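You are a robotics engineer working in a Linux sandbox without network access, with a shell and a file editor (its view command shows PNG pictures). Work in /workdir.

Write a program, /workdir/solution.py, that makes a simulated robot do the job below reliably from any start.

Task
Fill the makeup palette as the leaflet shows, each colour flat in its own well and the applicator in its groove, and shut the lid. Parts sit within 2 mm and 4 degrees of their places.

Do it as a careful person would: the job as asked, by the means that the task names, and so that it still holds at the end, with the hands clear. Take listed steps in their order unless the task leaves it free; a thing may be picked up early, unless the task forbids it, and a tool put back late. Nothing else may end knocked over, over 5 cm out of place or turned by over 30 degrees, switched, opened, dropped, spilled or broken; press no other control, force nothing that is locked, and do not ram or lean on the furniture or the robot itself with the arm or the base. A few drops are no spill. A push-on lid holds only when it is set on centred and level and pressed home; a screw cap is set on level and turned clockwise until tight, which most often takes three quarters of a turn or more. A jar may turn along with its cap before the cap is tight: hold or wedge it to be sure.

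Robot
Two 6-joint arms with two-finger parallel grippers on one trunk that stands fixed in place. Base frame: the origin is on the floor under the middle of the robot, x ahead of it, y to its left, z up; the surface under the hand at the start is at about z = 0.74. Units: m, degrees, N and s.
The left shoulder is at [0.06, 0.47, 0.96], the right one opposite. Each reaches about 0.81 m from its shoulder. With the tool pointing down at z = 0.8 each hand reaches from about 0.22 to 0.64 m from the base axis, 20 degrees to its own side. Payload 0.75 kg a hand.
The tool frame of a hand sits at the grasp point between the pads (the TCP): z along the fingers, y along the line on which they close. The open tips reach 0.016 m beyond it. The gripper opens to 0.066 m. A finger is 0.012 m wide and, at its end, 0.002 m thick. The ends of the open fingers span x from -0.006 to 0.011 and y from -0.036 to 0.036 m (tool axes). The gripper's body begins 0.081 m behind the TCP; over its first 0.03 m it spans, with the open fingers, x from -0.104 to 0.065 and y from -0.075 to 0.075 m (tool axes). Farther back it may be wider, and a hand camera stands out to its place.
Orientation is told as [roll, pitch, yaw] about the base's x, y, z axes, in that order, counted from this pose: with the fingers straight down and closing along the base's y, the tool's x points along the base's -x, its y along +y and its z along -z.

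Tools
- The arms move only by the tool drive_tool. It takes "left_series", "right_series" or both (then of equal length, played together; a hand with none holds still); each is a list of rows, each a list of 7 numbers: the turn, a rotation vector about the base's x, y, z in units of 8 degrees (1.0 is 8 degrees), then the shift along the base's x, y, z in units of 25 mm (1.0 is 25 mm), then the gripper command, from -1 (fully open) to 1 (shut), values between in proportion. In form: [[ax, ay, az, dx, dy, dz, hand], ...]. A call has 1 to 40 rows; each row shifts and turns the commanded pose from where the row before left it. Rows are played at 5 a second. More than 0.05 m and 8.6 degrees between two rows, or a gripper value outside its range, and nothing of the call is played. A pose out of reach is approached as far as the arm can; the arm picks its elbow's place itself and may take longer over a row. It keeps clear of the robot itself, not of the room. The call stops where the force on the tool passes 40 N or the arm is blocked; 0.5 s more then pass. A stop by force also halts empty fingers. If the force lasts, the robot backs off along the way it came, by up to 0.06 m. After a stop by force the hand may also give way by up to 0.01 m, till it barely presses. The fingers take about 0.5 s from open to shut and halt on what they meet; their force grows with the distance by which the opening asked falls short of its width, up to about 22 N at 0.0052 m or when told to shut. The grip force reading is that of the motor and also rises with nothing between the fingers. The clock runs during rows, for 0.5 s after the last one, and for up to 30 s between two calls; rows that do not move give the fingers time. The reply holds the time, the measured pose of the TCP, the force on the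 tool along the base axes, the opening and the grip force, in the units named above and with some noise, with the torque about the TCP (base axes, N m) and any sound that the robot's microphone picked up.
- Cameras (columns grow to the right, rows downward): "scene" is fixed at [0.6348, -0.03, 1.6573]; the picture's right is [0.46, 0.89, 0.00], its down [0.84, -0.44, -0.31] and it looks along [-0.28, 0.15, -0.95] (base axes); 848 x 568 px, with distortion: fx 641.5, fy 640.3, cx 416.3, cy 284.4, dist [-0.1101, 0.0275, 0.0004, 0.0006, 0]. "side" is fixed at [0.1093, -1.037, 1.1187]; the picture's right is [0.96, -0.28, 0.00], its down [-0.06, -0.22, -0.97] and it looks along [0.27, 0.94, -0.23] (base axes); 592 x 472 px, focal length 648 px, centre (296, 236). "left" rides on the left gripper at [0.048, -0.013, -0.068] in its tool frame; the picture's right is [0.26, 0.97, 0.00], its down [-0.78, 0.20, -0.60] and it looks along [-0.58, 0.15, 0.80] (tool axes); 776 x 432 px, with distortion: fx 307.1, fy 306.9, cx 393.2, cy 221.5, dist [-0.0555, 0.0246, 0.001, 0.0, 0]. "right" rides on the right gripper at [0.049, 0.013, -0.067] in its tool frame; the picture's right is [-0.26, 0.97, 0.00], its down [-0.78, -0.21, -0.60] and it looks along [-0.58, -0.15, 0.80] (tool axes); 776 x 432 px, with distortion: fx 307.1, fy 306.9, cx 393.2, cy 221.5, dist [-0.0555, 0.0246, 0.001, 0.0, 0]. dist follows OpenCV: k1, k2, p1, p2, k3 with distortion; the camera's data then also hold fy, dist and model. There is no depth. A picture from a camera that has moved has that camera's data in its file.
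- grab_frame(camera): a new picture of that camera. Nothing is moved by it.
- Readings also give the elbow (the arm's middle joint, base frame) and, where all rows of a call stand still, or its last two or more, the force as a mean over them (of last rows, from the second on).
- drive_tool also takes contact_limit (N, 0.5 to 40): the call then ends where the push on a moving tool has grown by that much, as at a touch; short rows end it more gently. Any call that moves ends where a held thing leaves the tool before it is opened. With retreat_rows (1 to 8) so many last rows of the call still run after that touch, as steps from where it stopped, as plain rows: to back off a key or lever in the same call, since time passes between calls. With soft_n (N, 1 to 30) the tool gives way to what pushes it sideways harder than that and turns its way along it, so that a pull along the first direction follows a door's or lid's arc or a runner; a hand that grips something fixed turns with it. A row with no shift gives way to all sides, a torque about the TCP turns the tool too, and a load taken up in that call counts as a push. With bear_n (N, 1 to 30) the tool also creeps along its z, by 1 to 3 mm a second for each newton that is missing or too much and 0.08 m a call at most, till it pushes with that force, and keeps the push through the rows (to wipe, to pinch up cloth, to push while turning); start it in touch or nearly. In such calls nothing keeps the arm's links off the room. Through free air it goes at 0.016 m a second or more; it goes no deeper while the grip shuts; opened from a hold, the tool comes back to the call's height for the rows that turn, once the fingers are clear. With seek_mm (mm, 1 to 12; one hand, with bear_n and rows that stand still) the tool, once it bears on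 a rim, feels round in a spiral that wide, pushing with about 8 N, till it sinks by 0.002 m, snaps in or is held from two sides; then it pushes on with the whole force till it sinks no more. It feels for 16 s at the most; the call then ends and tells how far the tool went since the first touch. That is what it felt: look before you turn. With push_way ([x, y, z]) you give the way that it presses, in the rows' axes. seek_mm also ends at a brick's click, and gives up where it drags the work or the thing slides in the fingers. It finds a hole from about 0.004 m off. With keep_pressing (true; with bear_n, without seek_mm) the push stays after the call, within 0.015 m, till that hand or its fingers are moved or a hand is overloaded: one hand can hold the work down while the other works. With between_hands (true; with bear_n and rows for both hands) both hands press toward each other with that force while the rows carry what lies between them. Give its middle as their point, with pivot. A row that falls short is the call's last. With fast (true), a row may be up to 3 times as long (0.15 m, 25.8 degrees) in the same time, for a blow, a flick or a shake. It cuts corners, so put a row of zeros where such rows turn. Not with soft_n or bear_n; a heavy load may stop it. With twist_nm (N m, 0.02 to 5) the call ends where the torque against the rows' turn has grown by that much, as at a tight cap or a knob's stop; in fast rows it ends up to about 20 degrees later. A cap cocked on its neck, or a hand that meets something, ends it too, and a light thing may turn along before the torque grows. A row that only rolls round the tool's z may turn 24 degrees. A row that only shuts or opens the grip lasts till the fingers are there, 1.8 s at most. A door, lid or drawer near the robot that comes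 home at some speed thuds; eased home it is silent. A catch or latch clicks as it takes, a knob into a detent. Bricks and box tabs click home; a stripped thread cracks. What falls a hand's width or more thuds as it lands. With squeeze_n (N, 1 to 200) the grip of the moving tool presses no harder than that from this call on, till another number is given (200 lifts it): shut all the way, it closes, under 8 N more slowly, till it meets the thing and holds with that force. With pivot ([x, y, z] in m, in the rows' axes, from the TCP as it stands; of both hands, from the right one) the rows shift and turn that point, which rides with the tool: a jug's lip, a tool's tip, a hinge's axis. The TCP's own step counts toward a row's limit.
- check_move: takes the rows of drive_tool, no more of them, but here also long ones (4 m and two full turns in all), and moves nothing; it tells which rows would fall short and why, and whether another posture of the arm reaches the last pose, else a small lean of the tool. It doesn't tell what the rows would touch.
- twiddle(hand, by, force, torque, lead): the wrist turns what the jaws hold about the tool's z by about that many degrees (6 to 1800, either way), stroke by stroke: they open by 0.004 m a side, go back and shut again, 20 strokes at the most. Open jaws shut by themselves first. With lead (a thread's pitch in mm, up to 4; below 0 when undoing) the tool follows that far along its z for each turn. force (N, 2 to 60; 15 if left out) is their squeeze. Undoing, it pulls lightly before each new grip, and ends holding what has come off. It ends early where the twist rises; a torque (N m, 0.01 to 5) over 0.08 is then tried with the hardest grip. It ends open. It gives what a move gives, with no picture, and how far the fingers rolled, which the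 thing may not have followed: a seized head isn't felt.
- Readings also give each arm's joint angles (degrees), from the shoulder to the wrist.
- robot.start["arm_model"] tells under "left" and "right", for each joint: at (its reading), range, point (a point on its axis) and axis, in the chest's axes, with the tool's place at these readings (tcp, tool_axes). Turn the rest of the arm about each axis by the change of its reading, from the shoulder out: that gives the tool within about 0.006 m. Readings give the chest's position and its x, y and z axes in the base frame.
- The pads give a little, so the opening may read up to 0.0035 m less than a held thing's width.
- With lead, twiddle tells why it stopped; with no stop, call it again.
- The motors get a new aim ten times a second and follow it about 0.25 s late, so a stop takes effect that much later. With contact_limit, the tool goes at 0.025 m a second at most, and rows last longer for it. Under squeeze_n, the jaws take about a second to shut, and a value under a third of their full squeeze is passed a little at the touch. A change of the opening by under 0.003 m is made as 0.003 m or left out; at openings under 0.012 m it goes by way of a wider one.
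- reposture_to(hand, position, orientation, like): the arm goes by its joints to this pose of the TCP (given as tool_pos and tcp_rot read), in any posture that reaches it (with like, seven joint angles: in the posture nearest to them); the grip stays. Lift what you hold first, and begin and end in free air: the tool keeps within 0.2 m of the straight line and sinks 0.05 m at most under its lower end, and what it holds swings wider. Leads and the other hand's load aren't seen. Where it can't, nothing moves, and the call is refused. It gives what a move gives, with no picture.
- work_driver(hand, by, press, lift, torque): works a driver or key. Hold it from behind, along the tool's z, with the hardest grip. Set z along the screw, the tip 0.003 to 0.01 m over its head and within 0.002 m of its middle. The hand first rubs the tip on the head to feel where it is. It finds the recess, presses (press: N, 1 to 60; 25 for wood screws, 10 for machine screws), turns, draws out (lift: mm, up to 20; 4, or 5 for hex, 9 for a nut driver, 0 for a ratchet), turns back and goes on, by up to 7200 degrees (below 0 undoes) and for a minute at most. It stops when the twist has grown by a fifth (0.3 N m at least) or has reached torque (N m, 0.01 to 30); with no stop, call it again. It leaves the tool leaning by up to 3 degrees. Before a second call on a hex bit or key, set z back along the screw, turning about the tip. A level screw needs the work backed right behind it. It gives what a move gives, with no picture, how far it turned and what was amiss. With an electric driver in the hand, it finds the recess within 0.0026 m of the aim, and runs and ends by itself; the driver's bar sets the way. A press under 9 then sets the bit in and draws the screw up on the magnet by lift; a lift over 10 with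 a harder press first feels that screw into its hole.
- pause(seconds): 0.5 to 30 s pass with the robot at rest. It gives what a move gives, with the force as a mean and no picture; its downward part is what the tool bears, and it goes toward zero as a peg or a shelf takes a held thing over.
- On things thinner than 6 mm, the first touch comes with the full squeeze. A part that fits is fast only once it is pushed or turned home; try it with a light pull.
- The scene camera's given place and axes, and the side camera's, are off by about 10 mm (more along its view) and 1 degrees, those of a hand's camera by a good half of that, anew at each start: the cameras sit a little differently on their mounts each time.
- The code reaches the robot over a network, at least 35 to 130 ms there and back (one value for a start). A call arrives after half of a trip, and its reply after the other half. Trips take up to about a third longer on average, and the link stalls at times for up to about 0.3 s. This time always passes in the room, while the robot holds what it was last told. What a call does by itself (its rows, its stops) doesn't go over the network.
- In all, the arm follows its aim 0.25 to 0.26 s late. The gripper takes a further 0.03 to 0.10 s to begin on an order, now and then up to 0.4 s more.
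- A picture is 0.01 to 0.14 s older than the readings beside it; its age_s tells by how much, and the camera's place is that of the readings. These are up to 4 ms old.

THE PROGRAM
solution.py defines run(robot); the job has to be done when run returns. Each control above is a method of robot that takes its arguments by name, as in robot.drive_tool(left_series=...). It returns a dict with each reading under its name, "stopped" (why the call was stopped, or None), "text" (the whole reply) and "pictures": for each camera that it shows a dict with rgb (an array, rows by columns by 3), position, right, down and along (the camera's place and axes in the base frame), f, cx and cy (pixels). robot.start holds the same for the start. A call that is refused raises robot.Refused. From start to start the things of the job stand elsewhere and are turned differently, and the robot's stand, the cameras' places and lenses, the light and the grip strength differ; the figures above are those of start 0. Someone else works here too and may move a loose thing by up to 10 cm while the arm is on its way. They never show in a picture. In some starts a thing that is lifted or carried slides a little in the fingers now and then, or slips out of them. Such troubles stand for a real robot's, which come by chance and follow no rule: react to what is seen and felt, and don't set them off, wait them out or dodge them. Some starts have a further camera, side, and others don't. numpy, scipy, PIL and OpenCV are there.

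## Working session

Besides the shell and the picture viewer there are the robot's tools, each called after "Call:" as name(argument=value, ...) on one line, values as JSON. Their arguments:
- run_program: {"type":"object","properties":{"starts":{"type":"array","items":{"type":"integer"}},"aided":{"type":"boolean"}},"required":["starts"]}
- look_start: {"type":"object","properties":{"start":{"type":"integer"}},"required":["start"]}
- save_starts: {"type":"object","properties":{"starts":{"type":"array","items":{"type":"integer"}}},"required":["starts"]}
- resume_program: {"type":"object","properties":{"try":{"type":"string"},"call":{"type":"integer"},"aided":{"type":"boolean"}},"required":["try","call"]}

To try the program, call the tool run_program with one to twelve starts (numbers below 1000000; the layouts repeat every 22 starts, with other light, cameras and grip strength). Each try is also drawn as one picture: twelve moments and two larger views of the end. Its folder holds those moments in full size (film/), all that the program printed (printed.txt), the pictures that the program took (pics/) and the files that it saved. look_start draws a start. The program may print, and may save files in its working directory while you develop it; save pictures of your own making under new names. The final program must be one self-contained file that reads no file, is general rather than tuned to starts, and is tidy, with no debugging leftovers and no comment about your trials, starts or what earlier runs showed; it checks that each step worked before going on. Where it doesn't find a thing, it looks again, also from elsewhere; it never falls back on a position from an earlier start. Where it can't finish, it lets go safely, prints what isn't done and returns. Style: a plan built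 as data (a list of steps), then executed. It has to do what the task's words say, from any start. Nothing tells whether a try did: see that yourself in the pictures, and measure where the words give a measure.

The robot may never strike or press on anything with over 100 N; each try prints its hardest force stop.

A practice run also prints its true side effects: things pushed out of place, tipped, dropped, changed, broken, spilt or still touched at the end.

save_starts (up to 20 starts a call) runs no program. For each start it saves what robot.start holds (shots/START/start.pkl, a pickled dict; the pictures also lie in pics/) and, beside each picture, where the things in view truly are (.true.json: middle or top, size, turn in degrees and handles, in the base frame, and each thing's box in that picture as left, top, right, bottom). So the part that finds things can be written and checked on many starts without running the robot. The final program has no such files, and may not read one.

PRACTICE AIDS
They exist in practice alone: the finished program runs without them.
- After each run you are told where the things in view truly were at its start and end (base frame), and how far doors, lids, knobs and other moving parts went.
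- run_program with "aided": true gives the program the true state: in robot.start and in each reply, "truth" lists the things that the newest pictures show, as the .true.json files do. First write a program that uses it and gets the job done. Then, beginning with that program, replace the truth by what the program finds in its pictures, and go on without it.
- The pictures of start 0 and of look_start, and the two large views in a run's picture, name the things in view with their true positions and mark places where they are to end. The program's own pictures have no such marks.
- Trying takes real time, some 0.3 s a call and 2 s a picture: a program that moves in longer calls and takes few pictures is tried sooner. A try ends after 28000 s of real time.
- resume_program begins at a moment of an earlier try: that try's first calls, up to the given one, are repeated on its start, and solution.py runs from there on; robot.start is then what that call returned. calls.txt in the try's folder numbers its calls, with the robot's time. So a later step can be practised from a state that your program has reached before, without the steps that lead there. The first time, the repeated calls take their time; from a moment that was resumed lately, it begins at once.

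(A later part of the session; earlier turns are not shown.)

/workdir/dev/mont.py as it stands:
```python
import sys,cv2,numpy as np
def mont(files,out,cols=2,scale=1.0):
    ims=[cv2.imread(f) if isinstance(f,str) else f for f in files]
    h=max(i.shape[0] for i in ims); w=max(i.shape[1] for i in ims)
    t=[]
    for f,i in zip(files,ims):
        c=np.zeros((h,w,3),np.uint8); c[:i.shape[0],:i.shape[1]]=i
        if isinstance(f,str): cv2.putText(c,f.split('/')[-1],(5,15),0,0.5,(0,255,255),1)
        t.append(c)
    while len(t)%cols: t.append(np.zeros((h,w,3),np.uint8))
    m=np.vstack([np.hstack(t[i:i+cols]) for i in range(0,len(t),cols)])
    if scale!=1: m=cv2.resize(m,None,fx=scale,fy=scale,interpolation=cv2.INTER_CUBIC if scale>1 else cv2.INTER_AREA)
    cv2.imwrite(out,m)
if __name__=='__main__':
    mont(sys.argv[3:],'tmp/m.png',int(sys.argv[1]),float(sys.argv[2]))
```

Call:
run_program(starts=[100,101,102,103,104,105,106,107,108,109,110,111], aided=false)

```text
start 100: the program ran to its end; ended at 1099 s after 660 calls; force stops 0; side effects: none; picture: runs/028_start100/film.png
truly, at the start (base frame, m): makeup palette middle [0.463, 0.033, 0.748], turned -89.0 degrees; white eyeshadow pan middle [0.472, 0.209, 0.76], turned -96.0 degrees; yellow eyeshadow pan middle [0.417, 0.215, 0.76], turned -96.0 degrees; orange eyeshadow pan middle [0.532, 0.258, 0.76], turned -96.0 degrees; red eyeshadow pan middle [0.429, 0.324, 0.76], turned -96.0 degrees; purple eyeshadow pan middle [0.527, 0.203, 0.76], turned -96.0 degrees; blue eyeshadow pan middle [0.483, 0.319, 0.76], turned -96.0 degrees; green eyeshadow pan middle [0.423, 0.27, 0.76], turned -96.0 degrees; brown eyeshadow pan middle [0.538, 0.313, 0.76], turned -96.0 degrees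; black eyeshadow pan middle [0.478, 0.264, 0.76], turned -96.0 degrees; highlighter pan middle [0.465, -0.12, 0.76], turned -87.0 degrees; blusher pan middle [0.41, -0.12, 0.76], turned -87.0 degrees; bronzer pan middle [0.52, -0.12, 0.76], turned -87.0 degrees; applicator middle [0.465, -0.185, 0.76], turned 0.0 degrees; eyeshadow board middle [0.478, 0.264, 0.748], turned -96.0 degrees; blusher board middle [0.465, -0.145, 0.748], turned -90.0 degrees
truly, at the end (base frame, m): makeup palette middle [0.469, 0.021, 0.748], turned -88.0 degrees; white eyeshadow pan middle [0.509, 0.091, 0.753], turned -115.0 degrees; yellow eyeshadow pan middle [0.51, 0.055, 0.753], turned -118.0 degrees; orange eyeshadow pan middle [0.511, 0.018, 0.753], turned -136.0 degrees; red eyeshadow pan middle [0.473, 0.09, 0.753], turned -143.0 degrees; purple eyeshadow pan middle [0.474, 0.054, 0.753], turned -121.0 degrees; blue eyeshadow pan middle [0.474, 0.018, 0.753], turned -156.0 degrees; green eyeshadow pan middle [0.437, 0.088, 0.753], turned -125.0 degrees; brown eyeshadow pan middle [0.438, 0.053, 0.753], turned -144.0 degrees; black eyeshadow pan middle [0.439, 0.017, 0.753], turned -145.0 degrees; highlighter pan middle [0.512, -0.036, 0.753], turned -89.0 degrees; blusher pan middle [0.476, -0.037, 0.753], turned -88.0 degrees; bronzer pan middle [0.441, -0.037, 0.753], turned -88.0 degrees; applicator middle [0.411, 0.02, 0.753], turned -88.0 degrees; blue towel middle [0.326, -0.686, 0.745], its own corners [[0.32, -0.741, 0.748], [0.191, -0.855, 0.743], [0.433, -0.857, 0.743], [0.479, -0.559, 0.743]], 72% lying open; eyeshadow board middle [0.478, 0.264, 0.748], turned -96.0 degrees
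truly, parts that move: palette lid turns from 0 (shut) to 115 (open) degrees: 112.8 at the start, -0 to 115 on the way, -0 at the end
put in the blusher: the right arm was stopped: stopped in row 9 (right hand): the held thing left the tool; the commanded pose is now the measured one
The palette is filled and shut.

start 101: the program ran to its end; ended at 1474 s after 893 calls; force stops 0; side effects: none; picture: runs/028_start101/film.png
truly, at the start (base frame, m): makeup palette middle [0.492, -0.038, 0.748], turned -96.0 degrees; white eyeshadow pan middle [0.515, 0.11, 0.76], turned -90.0 degrees; yellow eyeshadow pan middle [0.46, 0.11, 0.76], turned -90.0 degrees; orange eyeshadow pan middle [0.57, 0.165, 0.76], turned -90.0 degrees; red eyeshadow pan middle [0.46, 0.22, 0.76], turned -90.0 degrees; purple eyeshadow pan middle [0.57, 0.11, 0.76], turned -90.0 degrees; blue eyeshadow pan middle [0.515, 0.22, 0.76], turned -90.0 degrees; green eyeshadow pan middle [0.46, 0.165, 0.76], turned -90.0 degrees; brown eyeshadow pan middle [0.57, 0.22, 0.76], turned -90.0 degrees; black eyeshadow pan middle [0.515, 0.165, 0.76], turned -90.0 degrees; highlighter pan middle [0.515, -0.22, 0.76], turned -87.0 degrees; blusher pan middle [0.46, -0.22, 0.76], turned -87.0 degrees; bronzer pan middle [0.57, -0.22, 0.76], turned -87.0 degrees; applicator middle [0.515, -0.285, 0.76], turned 0.0 degrees; eyeshadow board middle [0.515, 0.165, 0.748], turned -90.0 degrees; palette lid middle [0.596, -0.05, 0.82], turned to 112.8 degrees (shut 0.0, open 115.0)
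truly, at the end (base frame, m): makeup palette middle [0.498, -0.04, 0.748], turned -97.0 degrees; white eyeshadow pan middle [0.547, 0.023, 0.753], turned -107.0 degrees; yellow eyeshadow pan middle [0.543, -0.013, 0.753], turned -123.0 degrees; orange eyeshadow pan middle [0.539, -0.049, 0.753], turned -129.0 degrees; red eyeshadow pan middle [0.512, 0.026, 0.753], turned -117.0 degrees; purple eyeshadow pan middle [0.507, -0.009, 0.753], turned -99.0 degrees; blue eyeshadow pan middle [0.503, -0.044, 0.753], turned -92.0 degrees; green eyeshadow pan middle [0.476, 0.031, 0.753], turned -86.0 degrees; brown eyeshadow pan middle [0.471, -0.004, 0.753], turned -118.0 degrees; black eyeshadow pan middle [0.467, -0.04, 0.753], turned -98.0 degrees; highlighter pan middle [0.532, -0.103, 0.753], turned -97.0 degrees; blusher pan middle [0.496, -0.098, 0.753], turned -97.0 degrees; bronzer pan middle [0.46, -0.094, 0.753], turned -96.0 degrees; applicator middle [0.439, -0.032, 0.753], turned -97.0 degrees; blue towel middle [0.376, -0.786, 0.745], its own corners [[0.37, -0.841, 0.748], [0.241, -0.955, 0.743], [0.483, -0.957, 0.743], [0.529, -0.659, 0.743]], 72% lying open; blusher board middle [0.515, -0.245, 0.748], turned -90.0 degrees
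truly, parts that move: palette lid turns from 0 (shut) to 115 (open) degrees: 112.8 at the start, -0 to 115 on the way, -0 at the end
put in the purple: the purple doesn't go into its well
put in the blusher: the right arm was stopped: stopped in row 10 (right hand): the held thing left the tool; the commanded pose is now the measured one
put in the applicator: the fingers don't get round the applicator
put in the applicator: the fingers don't get round the applicator
The palette is filled and shut.

start 102: the program ran to its end; ended at 991 s after 568 calls; force stops 0; side effects: none; picture: runs/028_start102/film.png
truly, at the start (base frame, m): makeup palette middle [0.513, -0.009, 0.748], turned -94.0 degrees; white eyeshadow pan middle [0.54, 0.16, 0.76], turned -90.0 degrees; yellow eyeshadow pan middle [0.485, 0.16, 0.76], turned -90.0 degrees; orange eyeshadow pan middle [0.595, 0.215, 0.76], turned -90.0 degrees; red eyeshadow pan middle [0.486, 0.27, 0.76], turned -90.0 degrees; purple eyeshadow pan middle [0.595, 0.16, 0.76], turned -90.0 degrees; blue eyeshadow pan middle [0.541, 0.27, 0.76], turned -90.0 degrees; green eyeshadow pan middle [0.485, 0.215, 0.76], turned -90.0 degrees; brown eyeshadow pan middle [0.596, 0.27, 0.76], turned -90.0 degrees; black eyeshadow pan middle [0.54, 0.215, 0.76], turned -90.0 degrees; highlighter pan middle [0.515, -0.17, 0.76], turned -87.0 degrees; blusher pan middle [0.46, -0.17, 0.76], turned -87.0 degrees; bronzer pan middle [0.57, -0.17, 0.76], turned -87.0 degrees; applicator middle [0.515, -0.235, 0.76], turned 0.0 degrees; eyeshadow board middle [0.54, 0.215, 0.748], turned -90.0 degrees; palette lid middle [0.617, -0.016, 0.82], turned to 112.8 degrees (shut 0.0, open 115.0)
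truly, at the end (base frame, m): makeup palette middle [0.516, -0.014, 0.748], turned -93.0 degrees; white eyeshadow pan middle [0.561, 0.053, 0.753], turned -121.0 degrees; yellow eyeshadow pan middle [0.56, 0.017, 0.753], turned -118.0 degrees; orange eyeshadow pan middle [0.558, -0.02, 0.753], turned -124.0 degrees; red eyeshadow pan middle [0.526, 0.054, 0.753], turned -129.0 degrees; purple eyeshadow pan middle [0.524, 0.018, 0.753], turned -103.0 degrees; blue eyeshadow pan middle [0.522, -0.018, 0.753], turned -138.0 degrees; green eyeshadow pan middle [0.49, 0.056, 0.753], turned -113.0 degrees; brown eyeshadow pan middle [0.488, 0.019, 0.753], turned -127.0 degrees; black eyeshadow pan middle [0.486, -0.017, 0.753], turned -128.0 degrees; highlighter pan middle [0.556, -0.073, 0.753], turned -93.0 degrees; blusher pan middle [0.52, -0.072, 0.753], turned -93.0 degrees; bronzer pan middle [0.484, -0.071, 0.753], turned -93.0 degrees; applicator middle [0.457, -0.011, 0.753], turned -93.0 degrees; blue towel middle [0.376, -0.736, 0.745], its own corners [[0.37, -0.791, 0.748], [0.241, -0.905, 0.743], [0.483, -0.907, 0.743], [0.529, -0.609, 0.743]], 72% lying open
truly, parts that move: palette lid turns from 0 (shut) to 115 (open) degrees: 112.8 at the start, -0 to 115 on the way, -0 at the end
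The palette is filled and shut.

start 103: the program ran to its end; ended at 1422 s after 725 calls; force stops 0; side effects: none; picture: runs/028_start103/film.png
truly, at the start (base frame, m): makeup palette middle [0.536, 0.007, 0.748], turned 79.0 degrees; white eyeshadow pan middle [0.515, 0.16, 0.76], turned -90.0 degrees; yellow eyeshadow pan middle [0.46, 0.16, 0.76], turned -90.0 degrees; orange eyeshadow pan middle [0.57, 0.215, 0.76], turned -90.0 degrees; red eyeshadow pan middle [0.46, 0.27, 0.76], turned -90.0 degrees; purple eyeshadow pan middle [0.57, 0.16, 0.76], turned -90.0 degrees; blue eyeshadow pan middle [0.515, 0.27, 0.76], turned -90.0 degrees; green eyeshadow pan middle [0.46, 0.215, 0.76], turned -90.0 degrees; brown eyeshadow pan middle [0.57, 0.27, 0.76], turned -90.0 degrees; black eyeshadow pan middle [0.515, 0.215, 0.76], turned -90.0 degrees; highlighter pan middle [0.525, -0.164, 0.76], turned -85.0 degrees; blusher pan middle [0.47, -0.166, 0.76], turned -85.0 degrees; bronzer pan middle [0.58, -0.162, 0.76], turned -85.0 degrees; applicator middle [0.527, -0.229, 0.76], turned 2.0 degrees; palette lid middle [0.432, 0.027, 0.82], turned to 113.5 degrees (shut 0.0, open 115.0); blusher board middle [0.525, -0.189, 0.748], turned -88.0 degrees
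truly, at the end (base frame, m): makeup palette middle [0.402, 0.024, 0.748], turned 83.0 degrees; white eyeshadow pan middle [0.352, -0.039, 0.753], turned -128.0 degrees; yellow eyeshadow pan middle [0.356, -0.002, 0.753], turned -123.0 degrees; orange eyeshadow pan middle [0.36, 0.033, 0.753], turned -164.0 degrees; red eyeshadow pan middle [0.387, -0.043, 0.753], turned -97.0 degrees; purple eyeshadow pan middle [0.392, -0.007, 0.753], turned -133.0 degrees; blue eyeshadow pan middle [0.397, 0.028, 0.753], turned -137.0 degrees; green eyeshadow pan middle [0.423, -0.047, 0.753], turned -95.0 degrees; brown eyeshadow pan middle [0.428, -0.012, 0.753], turned -137.0 degrees; black eyeshadow pan middle [0.432, 0.024, 0.753], turned -116.0 degrees; highlighter pan middle [0.367, 0.086, 0.753], turned -97.0 degrees; blusher pan middle [0.402, 0.082, 0.753], turned -97.0 degrees; bronzer pan middle [0.438, 0.078, 0.753], turned -97.0 degrees; applicator middle [0.461, 0.018, 0.753], turned -97.0 degrees; blue towel middle [0.376, -0.736, 0.745], its own corners [[0.37, -0.791, 0.748], [0.241, -0.905, 0.743], [0.483, -0.907, 0.743], [0.529, -0.609, 0.743]], 72% lying open; eyeshadow board middle [0.515, 0.215, 0.748], turned -90.0 degrees
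truly, parts that move: palette lid turns from 0 (shut) to 115 (open) degrees: 113.5 at the start, -0 to 115 on the way, -0 at the end
put in the highlighter: the highlighter is not where it was
put in the highlighter: the overturned pan is not where it was
put in the highlighter: the highlighter doesn't lie flat in its well
The palette is filled and shut.

start 104: the program ran to its end; ended at 1436 s after 849 calls; force stops 0; side effects: none; picture: runs/028_start104/film.png
truly, at the start (base frame, m): makeup palette middle [0.449, -0.112, 0.748], turned -93.0 degrees; white eyeshadow pan middle [0.467, 0.061, 0.76], turned -88.0 degrees; yellow eyeshadow pan middle [0.413, 0.059, 0.76], turned -88.0 degrees; orange eyeshadow pan middle [0.52, 0.118, 0.76], turned -88.0 degrees; red eyeshadow pan middle [0.408, 0.169, 0.76], turned -88.0 degrees; purple eyeshadow pan middle [0.522, 0.063, 0.76], turned -88.0 degrees; blue eyeshadow pan middle [0.463, 0.171, 0.76], turned -88.0 degrees; green eyeshadow pan middle [0.41, 0.114, 0.76], turned -88.0 degrees; brown eyeshadow pan middle [0.518, 0.173, 0.76], turned -88.0 degrees; black eyeshadow pan middle [0.465, 0.116, 0.76], turned -88.0 degrees; highlighter pan middle [0.465, -0.27, 0.76], turned -87.0 degrees; blusher pan middle [0.41, -0.27, 0.76], turned -87.0 degrees; bronzer pan middle [0.52, -0.27, 0.76], turned -87.0 degrees; applicator middle [0.465, -0.335, 0.76], turned 0.0 degrees; palette lid middle [0.554, -0.118, 0.82], turned to 112.8 degrees (shut 0.0, open 115.0); blusher board middle [0.465, -0.295, 0.748], turned -90.0 degrees
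truly, at the end (base frame, m): makeup palette middle [0.456, -0.111, 0.748], turned -93.0 degrees; white eyeshadow pan middle [0.5, -0.045, 0.753], turned -120.0 degrees; yellow eyeshadow pan middle [0.499, -0.081, 0.753], turned -115.0 degrees; orange eyeshadow pan middle [0.497, -0.117, 0.753], turned -47.0 degrees; red eyeshadow pan middle [0.464, -0.043, 0.753], turned -80.0 degrees; purple eyeshadow pan middle [0.463, -0.079, 0.753], turned -80.0 degrees; blue eyeshadow pan middle [0.461, -0.116, 0.753], turned -71.0 degrees; green eyeshadow pan middle [0.429, -0.042, 0.753], turned -82.0 degrees; brown eyeshadow pan middle [0.427, -0.078, 0.753], turned -102.0 degrees; black eyeshadow pan middle [0.425, -0.113, 0.753], turned -123.0 degrees; highlighter pan middle [0.495, -0.17, 0.753], turned -92.0 degrees; blusher pan middle [0.459, -0.169, 0.753], turned -93.0 degrees; bronzer pan middle [0.423, -0.168, 0.753], turned -93.0 degrees; applicator middle [0.397, -0.108, 0.753], turned 88.0 degrees; blusher board middle [0.465, -0.295, 0.748], turned -90.0 degrees; heater plug middle [0.604, -0.36, 0.748], turned 90.0 degrees
truly, parts that move: palette lid turns from 0 (shut) to 115 (open) degrees: 112.8 at the start, -0 to 115 on the way, -0 at the end
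put in the black: the black doesn't lie flat in its well
put in the highlighter: the right arm was stopped: stopped in row 10 (right hand): the held thing left the tool; the commanded pose is now the measured one
The palette is filled and shut.

start 105: the program ran to its end; ended at 1486 s after 808 calls; force stops 0; side effects: none; picture: runs/028_start105/film.png
truly, at the start (base frame, m): makeup palette middle [0.439, -0.1, 0.748], turned -104.0 degrees; white eyeshadow pan middle [0.465, 0.06, 0.76], turned -90.0 degrees; yellow eyeshadow pan middle [0.41, 0.06, 0.76], turned -90.0 degrees; orange eyeshadow pan middle [0.52, 0.115, 0.76], turned -90.0 degrees; red eyeshadow pan middle [0.41, 0.17, 0.76], turned -90.0 degrees; purple eyeshadow pan middle [0.52, 0.06, 0.76], turned -90.0 degrees; blue eyeshadow pan middle [0.465, 0.17, 0.76], turned -90.0 degrees; green eyeshadow pan middle [0.41, 0.115, 0.76], turned -90.0 degrees; brown eyeshadow pan middle [0.52, 0.17, 0.76], turned -90.0 degrees; black eyeshadow pan middle [0.465, 0.115, 0.76], turned -90.0 degrees; highlighter pan middle [0.465, -0.27, 0.76], turned -87.0 degrees; blusher pan middle [0.41, -0.27, 0.76], turned -87.0 degrees; bronzer pan middle [0.52, -0.27, 0.76], turned -87.0 degrees; applicator middle [0.465, -0.335, 0.76], turned 0.0 degrees; palette lid middle [0.541, -0.124, 0.82], turned to 112.8 degrees (shut 0.0, open 115.0); eyeshadow board middle [0.465, 0.115, 0.748], turned -90.0 degrees
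truly, at the end (base frame, m): makeup palette middle [0.445, -0.097, 0.748], turned -104.0 degrees; white eyeshadow pan middle [0.501, -0.04, 0.753], turned -110.0 degrees; yellow eyeshadow pan middle [0.492, -0.076, 0.753], turned -127.0 degrees; orange eyeshadow pan middle [0.485, -0.111, 0.753], turned -52.0 degrees; red eyeshadow pan middle [0.466, -0.032, 0.753], turned -116.0 degrees; purple eyeshadow pan middle [0.457, -0.067, 0.753], turned -102.0 degrees; blue eyeshadow pan middle [0.45, -0.102, 0.753], turned -145.0 degrees; green eyeshadow pan middle [0.432, -0.024, 0.753], turned -104.0 degrees; brown eyeshadow pan middle [0.423, -0.059, 0.753], turned -115.0 degrees; black eyeshadow pan middle [0.415, -0.093, 0.753], turned -131.0 degrees; highlighter pan middle [0.472, -0.163, 0.753], turned -103.0 degrees; blusher pan middle [0.437, -0.154, 0.753], turned -104.0 degrees; bronzer pan middle [0.401, -0.146, 0.753], turned -103.0 degrees; applicator middle [0.387, -0.084, 0.753], turned 76.0 degrees; blusher board middle [0.465, -0.295, 0.748], turned -90.0 degrees
truly, parts that move: palette lid turns from 0 (shut) to 115 (open) degrees: 112.8 at the start, -0 to 115 on the way, -0 at the end
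put in the white: the white doesn't lie flat in its well
put in the purple: the purple doesn't lie flat in its well
put in the blusher: the blusher doesn't lie flat in its well
The palette is filled and shut.

start 106: the program ran to its end; ended at 1253 s after 700 calls; force stops 0; side effects: none; picture: runs/028_start106/film.png
truly, at the start (base frame, m): makeup palette middle [0.446, -0.162, 0.748], turned -88.0 degrees; white eyeshadow pan middle [0.486, 0.011, 0.76], turned -87.0 degrees; yellow eyeshadow pan middle [0.431, 0.008, 0.76], turned -87.0 degrees; orange eyeshadow pan middle [0.538, 0.069, 0.76], turned -87.0 degrees; red eyeshadow pan middle [0.425, 0.117, 0.76], turned -87.0 degrees; purple eyeshadow pan middle [0.541, 0.014, 0.76], turned -87.0 degrees; blue eyeshadow pan middle [0.48, 0.121, 0.76], turned -87.0 degrees; green eyeshadow pan middle [0.428, 0.062, 0.76], turned -87.0 degrees; brown eyeshadow pan middle [0.535, 0.124, 0.76], turned -87.0 degrees; black eyeshadow pan middle [0.483, 0.066, 0.76], turned -87.0 degrees; highlighter pan middle [0.465, -0.32, 0.76], turned -87.0 degrees; blusher pan middle [0.41, -0.32, 0.76], turned -87.0 degrees; bronzer pan middle [0.52, -0.32, 0.76], turned -87.0 degrees; applicator middle [0.465, -0.385, 0.76], turned 0.0 degrees; palette lid middle [0.551, -0.159, 0.82], turned to 112.8 degrees (shut 0.0, open 115.0); blusher board middle [0.465, -0.345, 0.748], turned -90.0 degrees
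truly, at the end (base frame, m): makeup palette middle [0.453, -0.157, 0.748], turned -88.0 degrees; white eyeshadow pan middle [0.492, -0.088, 0.753], turned -102.0 degrees; yellow eyeshadow pan middle [0.493, -0.125, 0.753], turned -95.0 degrees; orange eyeshadow pan middle [0.494, -0.16, 0.753], turned -140.0 degrees; red eyeshadow pan middle [0.456, -0.089, 0.753], turned -122.0 degrees; purple eyeshadow pan middle [0.457, -0.126, 0.753], turned -80.0 degrees; blue eyeshadow pan middle [0.458, -0.161, 0.753], turned -162.0 degrees; green eyeshadow pan middle [0.42, -0.09, 0.753], turned -76.0 degrees; brown eyeshadow pan middle [0.421, -0.127, 0.753], turned -79.0 degrees; black eyeshadow pan middle [0.422, -0.163, 0.753], turned -122.0 degrees; highlighter pan middle [0.496, -0.214, 0.753], turned -88.0 degrees; blusher pan middle [0.46, -0.215, 0.753], turned -88.0 degrees; bronzer pan middle [0.424, -0.216, 0.753], turned -88.0 degrees; applicator middle [0.394, -0.16, 0.753], turned 92.0 degrees; blusher board middle [0.465, -0.345, 0.748], turned -90.0 degrees; heater plug middle [0.604, -0.41, 0.748], turned 90.0 degrees
truly, parts that move: palette lid turns from 0 (shut) to 115 (open) degrees: 112.8 at the start, -0 to 115 on the way, -0 at the end
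put in the white: the white doesn't lie flat in its well
put in the purple: the fingers don't get round the purple
The palette is filled and shut.

start 107: the program ran to its end; ended at 1293 s after 746 calls; force stops 0; side effects: none; picture: runs/028_start107/film.png
truly, at the start (base frame, m): makeup palette middle [0.499, 0.045, 0.748], turned -85.0 degrees; white eyeshadow pan middle [0.526, 0.203, 0.76], turned -94.0 degrees; yellow eyeshadow pan middle [0.471, 0.207, 0.76], turned -94.0 degrees; orange eyeshadow pan middle [0.585, 0.254, 0.76], turned -94.0 degrees; red eyeshadow pan middle [0.48, 0.317, 0.76], turned -94.0 degrees; purple eyeshadow pan middle [0.581, 0.199, 0.76], turned -94.0 degrees; blue eyeshadow pan middle [0.535, 0.313, 0.76], turned -94.0 degrees; green eyeshadow pan middle [0.475, 0.262, 0.76], turned -94.0 degrees; brown eyeshadow pan middle [0.589, 0.308, 0.76], turned -94.0 degrees; black eyeshadow pan middle [0.53, 0.258, 0.76], turned -94.0 degrees; highlighter pan middle [0.527, -0.114, 0.76], turned -89.0 degrees; blusher pan middle [0.472, -0.112, 0.76], turned -89.0 degrees; bronzer pan middle [0.582, -0.115, 0.76], turned -89.0 degrees; applicator middle [0.525, -0.179, 0.76], turned -2.0 degrees; blusher board middle [0.526, -0.139, 0.748], turned -92.0 degrees; eyeshadow board middle [0.53, 0.258, 0.748], turned -94.0 degrees
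truly, at the end (base frame, m): makeup palette middle [0.503, 0.041, 0.748], turned -86.0 degrees; white eyeshadow pan middle [0.539, 0.112, 0.753], turned -156.0 degrees; yellow eyeshadow pan middle [0.542, 0.076, 0.753], turned -126.0 degrees; orange eyeshadow pan middle [0.545, 0.04, 0.753], turned -129.0 degrees; red eyeshadow pan middle [0.504, 0.109, 0.753], turned -137.0 degrees; purple eyeshadow pan middle [0.506, 0.073, 0.753], turned -122.0 degrees; blue eyeshadow pan middle [0.509, 0.037, 0.753], turned -110.0 degrees; green eyeshadow pan middle [0.467, 0.107, 0.753], turned -100.0 degrees; brown eyeshadow pan middle [0.471, 0.07, 0.753], turned -141.0 degrees; black eyeshadow pan middle [0.473, 0.035, 0.753], turned -110.0 degrees; highlighter pan middle [0.549, -0.014, 0.753], turned -86.0 degrees; blusher pan middle [0.514, -0.016, 0.753], turned -86.0 degrees; bronzer pan middle [0.478, -0.019, 0.753], turned -85.0 degrees; applicator middle [0.445, 0.037, 0.753], turned 95.0 degrees; blue towel middle [0.376, -0.686, 0.745], its own corners [[0.37, -0.741, 0.748], [0.241, -0.855, 0.743], [0.483, -0.857, 0.743], [0.529, -0.559, 0.743]], 72% lying open; eyeshadow board middle [0.53, 0.258, 0.748], turned -94.0 degrees
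truly, parts that move: palette lid turns from 0 (shut) to 115 (open) degrees: 112.8 at the start, -0 to 115 on the way, -0 at the end
put in the white: the white doesn't lie as it seemed to
put in the purple: the purple doesn't lie flat in its well
The palette is filled and shut.

start 108: the program ran to its end; ended at 1259 s after 657 calls; force stops 0; side effects: none; picture: runs/028_start108/film.png
truly, at the start (base frame, m): makeup palette middle [0.488, -0.111, 0.748], turned -91.0 degrees; white eyeshadow pan middle [0.515, 0.06, 0.76], turned -90.0 degrees; yellow eyeshadow pan middle [0.46, 0.06, 0.76], turned -90.0 degrees; orange eyeshadow pan middle [0.57, 0.115, 0.76], turned -90.0 degrees; red eyeshadow pan middle [0.46, 0.17, 0.76], turned -90.0 degrees; purple eyeshadow pan middle [0.57, 0.06, 0.76], turned -90.0 degrees; blue eyeshadow pan middle [0.515, 0.17, 0.76], turned -90.0 degrees; green eyeshadow pan middle [0.46, 0.115, 0.76], turned -90.0 degrees; brown eyeshadow pan middle [0.57, 0.17, 0.76], turned -90.0 degrees; black eyeshadow pan middle [0.515, 0.115, 0.76], turned -90.0 degrees; highlighter pan middle [0.515, -0.27, 0.76], turned -87.0 degrees; blusher pan middle [0.46, -0.27, 0.76], turned -87.0 degrees; bronzer pan middle [0.57, -0.27, 0.76], turned -87.0 degrees; applicator middle [0.515, -0.335, 0.76], turned 0.0 degrees; palette lid middle [0.593, -0.112, 0.82], turned to 112.8 degrees (shut 0.0, open 115.0); eyeshadow board middle [0.515, 0.115, 0.748], turned -90.0 degrees
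truly, at the end (base frame, m): makeup palette middle [0.491, -0.109, 0.748], turned -90.0 degrees; white eyeshadow pan middle [0.532, -0.041, 0.753], turned -114.0 degrees; yellow eyeshadow pan middle [0.533, -0.076, 0.753], turned -118.0 degrees; orange eyeshadow pan middle [0.532, -0.113, 0.753], turned -119.0 degrees; red eyeshadow pan middle [0.496, -0.041, 0.753], turned -81.0 degrees; purple eyeshadow pan middle [0.497, -0.077, 0.753], turned -97.0 degrees; blue eyeshadow pan middle [0.496, -0.113, 0.753], turned -141.0 degrees; green eyeshadow pan middle [0.46, -0.041, 0.753], turned -90.0 degrees; brown eyeshadow pan middle [0.461, -0.077, 0.753], turned -101.0 degrees; black eyeshadow pan middle [0.46, -0.113, 0.753], turned -80.0 degrees; highlighter pan middle [0.533, -0.166, 0.753], turned -90.0 degrees; blusher pan middle [0.497, -0.166, 0.753], turned -90.0 degrees; bronzer pan middle [0.46, -0.166, 0.753], turned -90.0 degrees; applicator middle [0.432, -0.109, 0.753], turned 90.0 degrees; blusher board middle [0.515, -0.295, 0.748], turned -90.0 degrees
truly, parts that move: palette lid turns from 0 (shut) to 115 (open) degrees: 112.8 at the start, -0 to 115 on the way, -0 at the end
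The palette is filled and shut.

start 109: the program ran to its end; ended at 1244 s after 718 calls; force stops 0; side effects: none; picture: runs/028_start109/film.png
truly, at the start (base frame, m): makeup palette middle [0.443, -0.038, 0.748], turned -94.0 degrees; white eyeshadow pan middle [0.465, 0.11, 0.76], turned -90.0 degrees; yellow eyeshadow pan middle [0.41, 0.11, 0.76], turned -90.0 degrees; orange eyeshadow pan middle [0.52, 0.165, 0.76], turned -90.0 degrees; red eyeshadow pan middle [0.41, 0.22, 0.76], turned -90.0 degrees; purple eyeshadow pan middle [0.52, 0.11, 0.76], turned -90.0 degrees; blue eyeshadow pan middle [0.465, 0.22, 0.76], turned -90.0 degrees; green eyeshadow pan middle [0.41, 0.165, 0.76], turned -90.0 degrees; brown eyeshadow pan middle [0.52, 0.22, 0.76], turned -90.0 degrees; black eyeshadow pan middle [0.465, 0.165, 0.76], turned -90.0 degrees; highlighter pan middle [0.465, -0.22, 0.76], turned -87.0 degrees; blusher pan middle [0.41, -0.22, 0.76], turned -87.0 degrees; bronzer pan middle [0.52, -0.22, 0.76], turned -87.0 degrees; applicator middle [0.465, -0.285, 0.76], turned 0.0 degrees; palette lid middle [0.548, -0.046, 0.82], turned to 112.8 degrees (shut 0.0, open 115.0); blusher board middle [0.465, -0.245, 0.748], turned -90.0 degrees
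truly, at the end (base frame, m): makeup palette middle [0.448, -0.04, 0.748], turned -94.0 degrees; white eyeshadow pan middle [0.494, 0.025, 0.753], turned -104.0 degrees; yellow eyeshadow pan middle [0.491, -0.011, 0.753], turned -127.0 degrees; orange eyeshadow pan middle [0.489, -0.047, 0.753], turned -124.0 degrees; red eyeshadow pan middle [0.458, 0.027, 0.753], turned -123.0 degrees; purple eyeshadow pan middle [0.456, -0.009, 0.753], turned -94.0 degrees; blue eyeshadow pan middle [0.453, -0.045, 0.753], turned -124.0 degrees; green eyeshadow pan middle [0.422, 0.029, 0.753], turned -84.0 degrees; brown eyeshadow pan middle [0.42, -0.006, 0.753], turned -114.0 degrees; black eyeshadow pan middle [0.417, -0.042, 0.753], turned -94.0 degrees; highlighter pan middle [0.486, -0.101, 0.753], turned -94.0 degrees; blusher pan middle [0.45, -0.099, 0.753], turned -94.0 degrees; bronzer pan middle [0.414, -0.096, 0.753], turned -94.0 degrees; applicator middle [0.389, -0.036, 0.753], turned -93.0 degrees; blusher board middle [0.465, -0.245, 0.748], turned -90.0 degrees; blue towel middle [0.326, -0.786, 0.745], its own corners [[0.32, -0.841, 0.748], [0.191, -0.955, 0.743], [0.433, -0.957, 0.743], [0.479, -0.659, 0.743]], 72% lying open
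truly, parts that move: palette lid turns from 0 (shut) to 115 (open) degrees: 112.8 at the start, -0 to 115 on the way, -0 at the end
put in the blue: the blue doesn't lie flat in its well
The palette is filled and shut.

start 110: the program ran to its end; ended at 974 s after 562 calls; force stops 0; side effects: none; picture: runs/028_start110/film.png
truly, at the start (base frame, m): makeup palette middle [0.458, -0.007, 0.748], turned -91.0 degrees; white eyeshadow pan middle [0.465, 0.16, 0.76], turned -90.0 degrees; yellow eyeshadow pan middle [0.41, 0.16, 0.76], turned -90.0 degrees; orange eyeshadow pan middle [0.52, 0.215, 0.76], turned -90.0 degrees; red eyeshadow pan middle [0.41, 0.27, 0.76], turned -90.0 degrees; purple eyeshadow pan middle [0.52, 0.16, 0.76], turned -90.0 degrees; blue eyeshadow pan middle [0.465, 0.27, 0.76], turned -90.0 degrees; green eyeshadow pan middle [0.41, 0.215, 0.76], turned -90.0 degrees; brown eyeshadow pan middle [0.52, 0.27, 0.76], turned -90.0 degrees; black eyeshadow pan middle [0.465, 0.215, 0.76], turned -90.0 degrees; highlighter pan middle [0.465, -0.17, 0.76], turned -87.0 degrees; blusher pan middle [0.41, -0.17, 0.76], turned -87.0 degrees; bronzer pan middle [0.52, -0.17, 0.76], turned -87.0 degrees; applicator middle [0.465, -0.235, 0.76], turned 0.0 degrees; eyeshadow board middle [0.465, 0.215, 0.748], turned -90.0 degrees; palette lid middle [0.563, -0.008, 0.82], turned to 112.8 degrees (shut 0.0, open 115.0)
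truly, at the end (base frame, m): makeup palette middle [0.462, -0.008, 0.748], turned -90.0 degrees; white eyeshadow pan middle [0.503, 0.061, 0.753], turned -109.0 degrees; yellow eyeshadow pan middle [0.504, 0.025, 0.753], turned -117.0 degrees; orange eyeshadow pan middle [0.504, -0.011, 0.753], turned -128.0 degrees; red eyeshadow pan middle [0.468, 0.06, 0.753], turned -129.0 degrees; purple eyeshadow pan middle [0.468, 0.024, 0.753], turned -113.0 degrees; blue eyeshadow pan middle [0.467, -0.011, 0.753], turned -140.0 degrees; green eyeshadow pan middle [0.432, 0.06, 0.753], turned -109.0 degrees; brown eyeshadow pan middle [0.432, 0.025, 0.753], turned -127.0 degrees; black eyeshadow pan middle [0.432, -0.011, 0.753], turned -126.0 degrees; highlighter pan middle [0.504, -0.066, 0.753], turned -90.0 degrees; blusher pan middle [0.468, -0.065, 0.753], turned -90.0 degrees; bronzer pan middle [0.432, -0.066, 0.753], turned -90.0 degrees; applicator middle [0.404, -0.007, 0.753], turned -90.0 degrees; blue towel middle [0.326, -0.736, 0.745], its own corners [[0.32, -0.791, 0.748], [0.191, -0.905, 0.743], [0.433, -0.907, 0.743], [0.479, -0.609, 0.743]], 72% lying open; eyeshadow board middle [0.465, 0.215, 0.748], turned -90.0 degrees
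truly, parts that move: palette lid turns from 0 (shut) to 115 (open) degrees: 112.8 at the start, -0 to 115 on the way, -0 at the end
The palette is filled and shut.

start 111: the program ran to its end; ended at 1319 s after 720 calls; force stops 0; side effects: none; picture: runs/028_start111/film.png
truly, at the start (base frame, m): makeup palette middle [0.512, -0.095, 0.748], turned -82.0 degrees; white eyeshadow pan middle [0.54, 0.063, 0.76], turned -92.0 degrees; yellow eyeshadow pan middle [0.485, 0.065, 0.76], turned -92.0 degrees; orange eyeshadow pan middle [0.597, 0.116, 0.76], turned -92.0 degrees; red eyeshadow pan middle [0.489, 0.175, 0.76], turned -92.0 degrees; purple eyeshadow pan middle [0.595, 0.061, 0.76], turned -92.0 degrees; blue eyeshadow pan middle [0.544, 0.173, 0.76], turned -92.0 degrees; green eyeshadow pan middle [0.487, 0.12, 0.76], turned -92.0 degrees; brown eyeshadow pan middle [0.599, 0.171, 0.76], turned -92.0 degrees; black eyeshadow pan middle [0.542, 0.118, 0.76], turned -92.0 degrees; highlighter pan middle [0.525, -0.27, 0.76], turned -85.0 degrees; blusher pan middle [0.47, -0.272, 0.76], turned -85.0 degrees; bronzer pan middle [0.58, -0.268, 0.76], turned -85.0 degrees; applicator middle [0.527, -0.335, 0.76], turned 2.0 degrees; blusher board middle [0.526, -0.295, 0.748], turned -88.0 degrees; palette lid middle [0.616, -0.08, 0.82], turned to 112.8 degrees (shut 0.0, open 115.0)
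truly, at the end (base frame, m): makeup palette middle [0.513, -0.098, 0.748], turned -82.0 degrees; white eyeshadow pan middle [0.545, -0.025, 0.753], turned -105.0 degrees; yellow eyeshadow pan middle [0.549, -0.06, 0.753], turned -123.0 degrees; orange eyeshadow pan middle [0.555, -0.096, 0.753], turned -127.0 degrees; red eyeshadow pan middle [0.509, -0.03, 0.753], turned -129.0 degrees; purple eyeshadow pan middle [0.514, -0.065, 0.753], turned -110.0 degrees; blue eyeshadow pan middle [0.519, -0.101, 0.753], turned -137.0 degrees; green eyeshadow pan middle [0.473, -0.035, 0.753], turned -117.0 degrees; brown eyeshadow pan middle [0.479, -0.07, 0.753], turned -140.0 degrees; black eyeshadow pan middle [0.484, -0.107, 0.753], turned -138.0 degrees; highlighter pan middle [0.562, -0.15, 0.753], turned -81.0 degrees; blusher pan middle [0.527, -0.154, 0.753], turned -82.0 degrees; bronzer pan middle [0.492, -0.16, 0.753], turned -81.0 degrees; applicator middle [0.454, -0.107, 0.753], turned 99.0 degrees; blusher board middle [0.526, -0.295, 0.748], turned -88.0 degrees
truly, parts that move: palette lid turns from 0 (shut) to 115 (open) degrees: 112.8 at the start, -0 to 115 on the way, -0 at the end
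put in the applicator: the fingers don't get round the applicator
The palette is filled and shut.
```

```bash
cd /workdir; cat dev/fin.py; ls runs/028_start103 runs/028_start103/film; cat runs/028_start103/printed.txt | cut -c1-200; head -5 runs/028_start103/calls.txt | cut -c1-200; ls runs/028_start103/pics | wc -l
```

```text
import pickle,sys,numpy as np
for run in sys.argv[1:]:
    L=pickle.load(open(f'/workdir/runs/{run}/log.pkl','rb')); T={}
    for n,k,d in L:
        for t in d.get('truth') or []: T[t['name']]=t
    print(run,[(n.split()[0],t['centre'],t.get('tilt')) for n,t in T.items() if ('pan' in n or 'appl' in n) and (abs(t['centre'][2]-.753)>.0011 or t.get('tilt',0)>3)])
runs/028_start103:
calls.txt
film
film.png
pics
printed.txt
solution.py

runs/028_start103/film:
00_0s.png
01_42s.png
02_111s.png
03_193s.png
04_285s.png
05_394s.png
06_599s.png
07_823s.png
08_953s.png
09_1060s.png
10_1242s.png
11_1422s.png
put in the highlighter: the highlighter is not where it was
put in the highlighter: the overturned pan is not where it was
put in the highlighter: the highlighter doesn't lie flat in its well
The palette is filled and shut.
1 0.8 s reposture_to
2 7.0 s drive_tool
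3 7.8 s reposture_to
4 15.1 s drive_tool
5 15.2 s grab_frame
246
```

View /workdir/runs/028_start103/film.png

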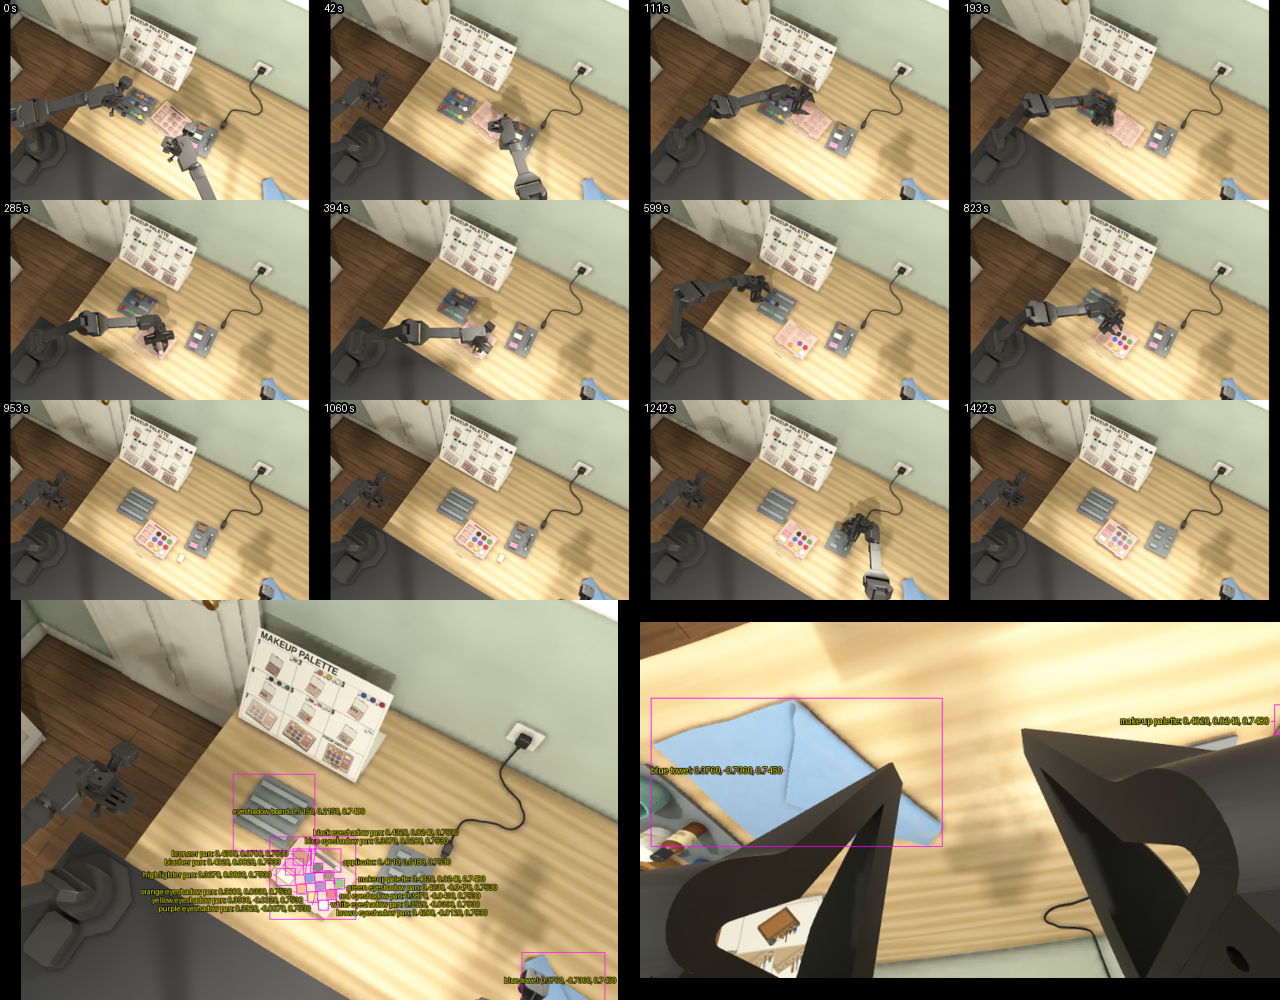

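```bash
cd /workdir; cat > dev/endcheck.py <<'E'
import numpy as np,sys
W=np.array([(-68,44),(-32,44),(4,44),(-68,8),(-32,8),(4,8),(-68,-28),(-32,-28),(4,-28),(58,44),(58,8),(58,-28),(0,-56.5)],float)
for line in sys.stdin:
    v=line.split()
    if not v: continue
    s=v[0]; v=np.array(v[1:],float); c,yaw,P,Y=v[:2],v[2],v[3:29].reshape(13,2),v[29:]
    best=None
    for d in np.linspace(-.5,.5,11):
        a=np.radians(yaw+d); R=np.array([[np.cos(a),-np.sin(a)],[np.sin(a),np.cos(a)]])
        e=np.linalg.norm((P-c)@R+(0,2)-W,axis=1)
        if best is None or e.sum()<best.sum(): best=e
    print(s,'worst offset mm',best.max().round(1),'worst turn',abs((Y-yaw+90)%180-90).max())
E
python3 dev/endcheck.py <<'E'
100 469 21 -88 509 91 510 55 511 18 473 90 474 54 474 18 437 88 438 53 439 17 512 -36 476 -37 441 -37 411 20 -89 -88 -88 -88
101 498 -40 -97 547 23 543 -13 539 -49 512 26 507 -9 503 -44 476 31 471 -4 467 -40 532 -103 496 -98 460 -94 439 -32 -97 -97 -96 -97
102 516 -14 -93 561 53 560 17 558 -20 526 54 524 18 522 -18 490 56 488 19 486 -17 556 -73 520 -72 484 -71 457 -11 -93 -93 -93 -93
103 402 24 83 352 -39 356 -2 360 33 387 -43 392 -7 397 28 423 -47 428 -12 432 24 367 86 402 82 438 78 461 18 -97 -97 -97 -97
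104 456 -111 -93 500 -45 499 -81 497 -117 464 -43 463 -79 461 -116 429 -42 427 -78 425 -113 495 -170 459 -169 423 -168 397 -108 -92 -93 -93 88
105 445 -97 -104 501 -40 492 -76 485 -111 466 -32 457 -67 450 -102 432 -24 423 -59 415 -93 472 -163 437 -154 401 -146 387 -84 -103 -104 -103 76
106 453 -157 -88 492 -88 493 -125 494 -160 456 -89 457 -126 458 -161 420 -90 421 -127 422 -163 496 -214 460 -215 424 -216 394 -160 -88 -88 -88 92
107 503 41 -86 539 112 542 76 545 40 504 109 506 73 509 37 467 107 471 70 473 35 549 -14 514 -16 478 -19 445 37 -86 -86 -85 95
108 491 -109 -90 532 -41 533 -76 532 -113 496 -41 497 -77 496 -113 460 -41 461 -77 460 -113 533 -166 497 -166 460 -166 432 -109 -90 -90 -90 90
109 448 -40 -94 494 25 491 -11 489 -47 458 27 456 -9 453 -45 422 29 420 -6 417 -42 486 -101 450 -99 414 -96 389 -36 -94 -94 -94 -93
110 462 -8 -90 503 61 504 25 504 -11 468 60 468 24 467 -11 432 60 432 25 432 -11 504 -66 468 -65 432 -66 404 -7 -90 -90 -90 -90
111 513 -98 -82 545 -25 549 -60 555 -96 509 -30 514 -65 519 -101 473 -35 479 -70 484 -107 562 -150 527 -154 492 -160 454 -107 -81 -82 -81 99
E
awk '$2>880 && $2<1200 && $4=="grab_frame"{printf "%s@%d ",$1,$2}' runs/028_start103/calls.txt; echo; ls runs/028_start103/pics | sed -n '150,215p' | grep png | tr '\n' ' '; cat dev/pic.py
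```

```text
100 worst offset mm 1.4 worst turn 1.0
101 worst offset mm 1.3 worst turn 1.0
102 worst offset mm 1.3 worst turn 0.0
103 worst offset mm 1.4 worst turn 0.0
104 worst offset mm 1.1 worst turn 1.0
105 worst offset mm 1.3 worst turn 1.0
106 worst offset mm 1.8 worst turn 0.0
107 worst offset mm 0.9 worst turn 1.0
108 worst offset mm 1.7 worst turn 0.0
109 worst offset mm 1.0 worst turn 1.0
110 worst offset mm 1.4 worst turn 0.0
111 worst offset mm 1.3 worst turn 1.0
496@913 500@934 502@937 506@953 510@966 513@972 517@988 521@1001 525@1013 527@1019 530@1030 534@1048 536@1051 538@1059 539@1061 543@1082 545@1086 556@1108 558@1111 576@1137 578@1140 581@1144 583@1146 587@1164 589@1167 603@1189 605@1191 
495_left.png 497_left.png 500_scene.png 503_right.png 505_right.png 541_scene.png 545_left.png 547_left.png 551_scene.png 555_left.png 558_left.png 562_right.png 566_left.png 571_right.png 573_scene.png 576_right.png 580_left.png 582_left.png 584_scene.png 585_scene.png 589_left.png 591_left.png 602_left.png 604_left.png 623_left.png 625_left.png 628_left.png 630_left.png 634_right.png 636_right.png 651_right.png 653_right.png 667_right.png """pic.py run:call ... -> montage of the pictures of these calls"""
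import sys; sys.path.append('/workdir/dev'); from replay import *; from mont import mont; import cv2
ims=[]
for a in sys.argv[1:]:
    if a.isdigit(): call=int(a)
    else: run,call=a.split(':'); call=int(call); R=Fake('/workdir/runs/'+run,0)
    call=max(i for i in R.grabs if i<=call); im=R.picture(call)['rgb'][:,:,::-1].copy(); f=520/im.shape[1]
    im=cv2.resize(im,None,fx=f,fy=f,interpolation=cv2.INTER_AREA); cv2.putText(im,f'{run}:{call}',(5,15),0,.5,(0,255,255)); ims.append(im)
mont(ims,'tmp/m.png',3)
```

```bash
cd /workdir; python3 - <<'E'
import sys; sys.path.append('dev'); import cv2
from mont import mont
ims=[]
for n in '541_scene 545_left 547_left 551_scene 555_left 558_left 562_right 566_left 571_right 576_right 580_left 582_left 589_left 591_left 602_left'.split():
    im=cv2.imread(f'runs/028_start103/pics/{n}.png'); f=500/im.shape[1]; im=cv2.resize(im,None,fx=f,fy=f,interpolation=cv2.INTER_AREA); cv2.putText(im,n,(5,15),0,.5,(255,0,255),2); ims.append(im)
mont(ims,'tmp/m.png',3)
E
```

```text
(no output)
```

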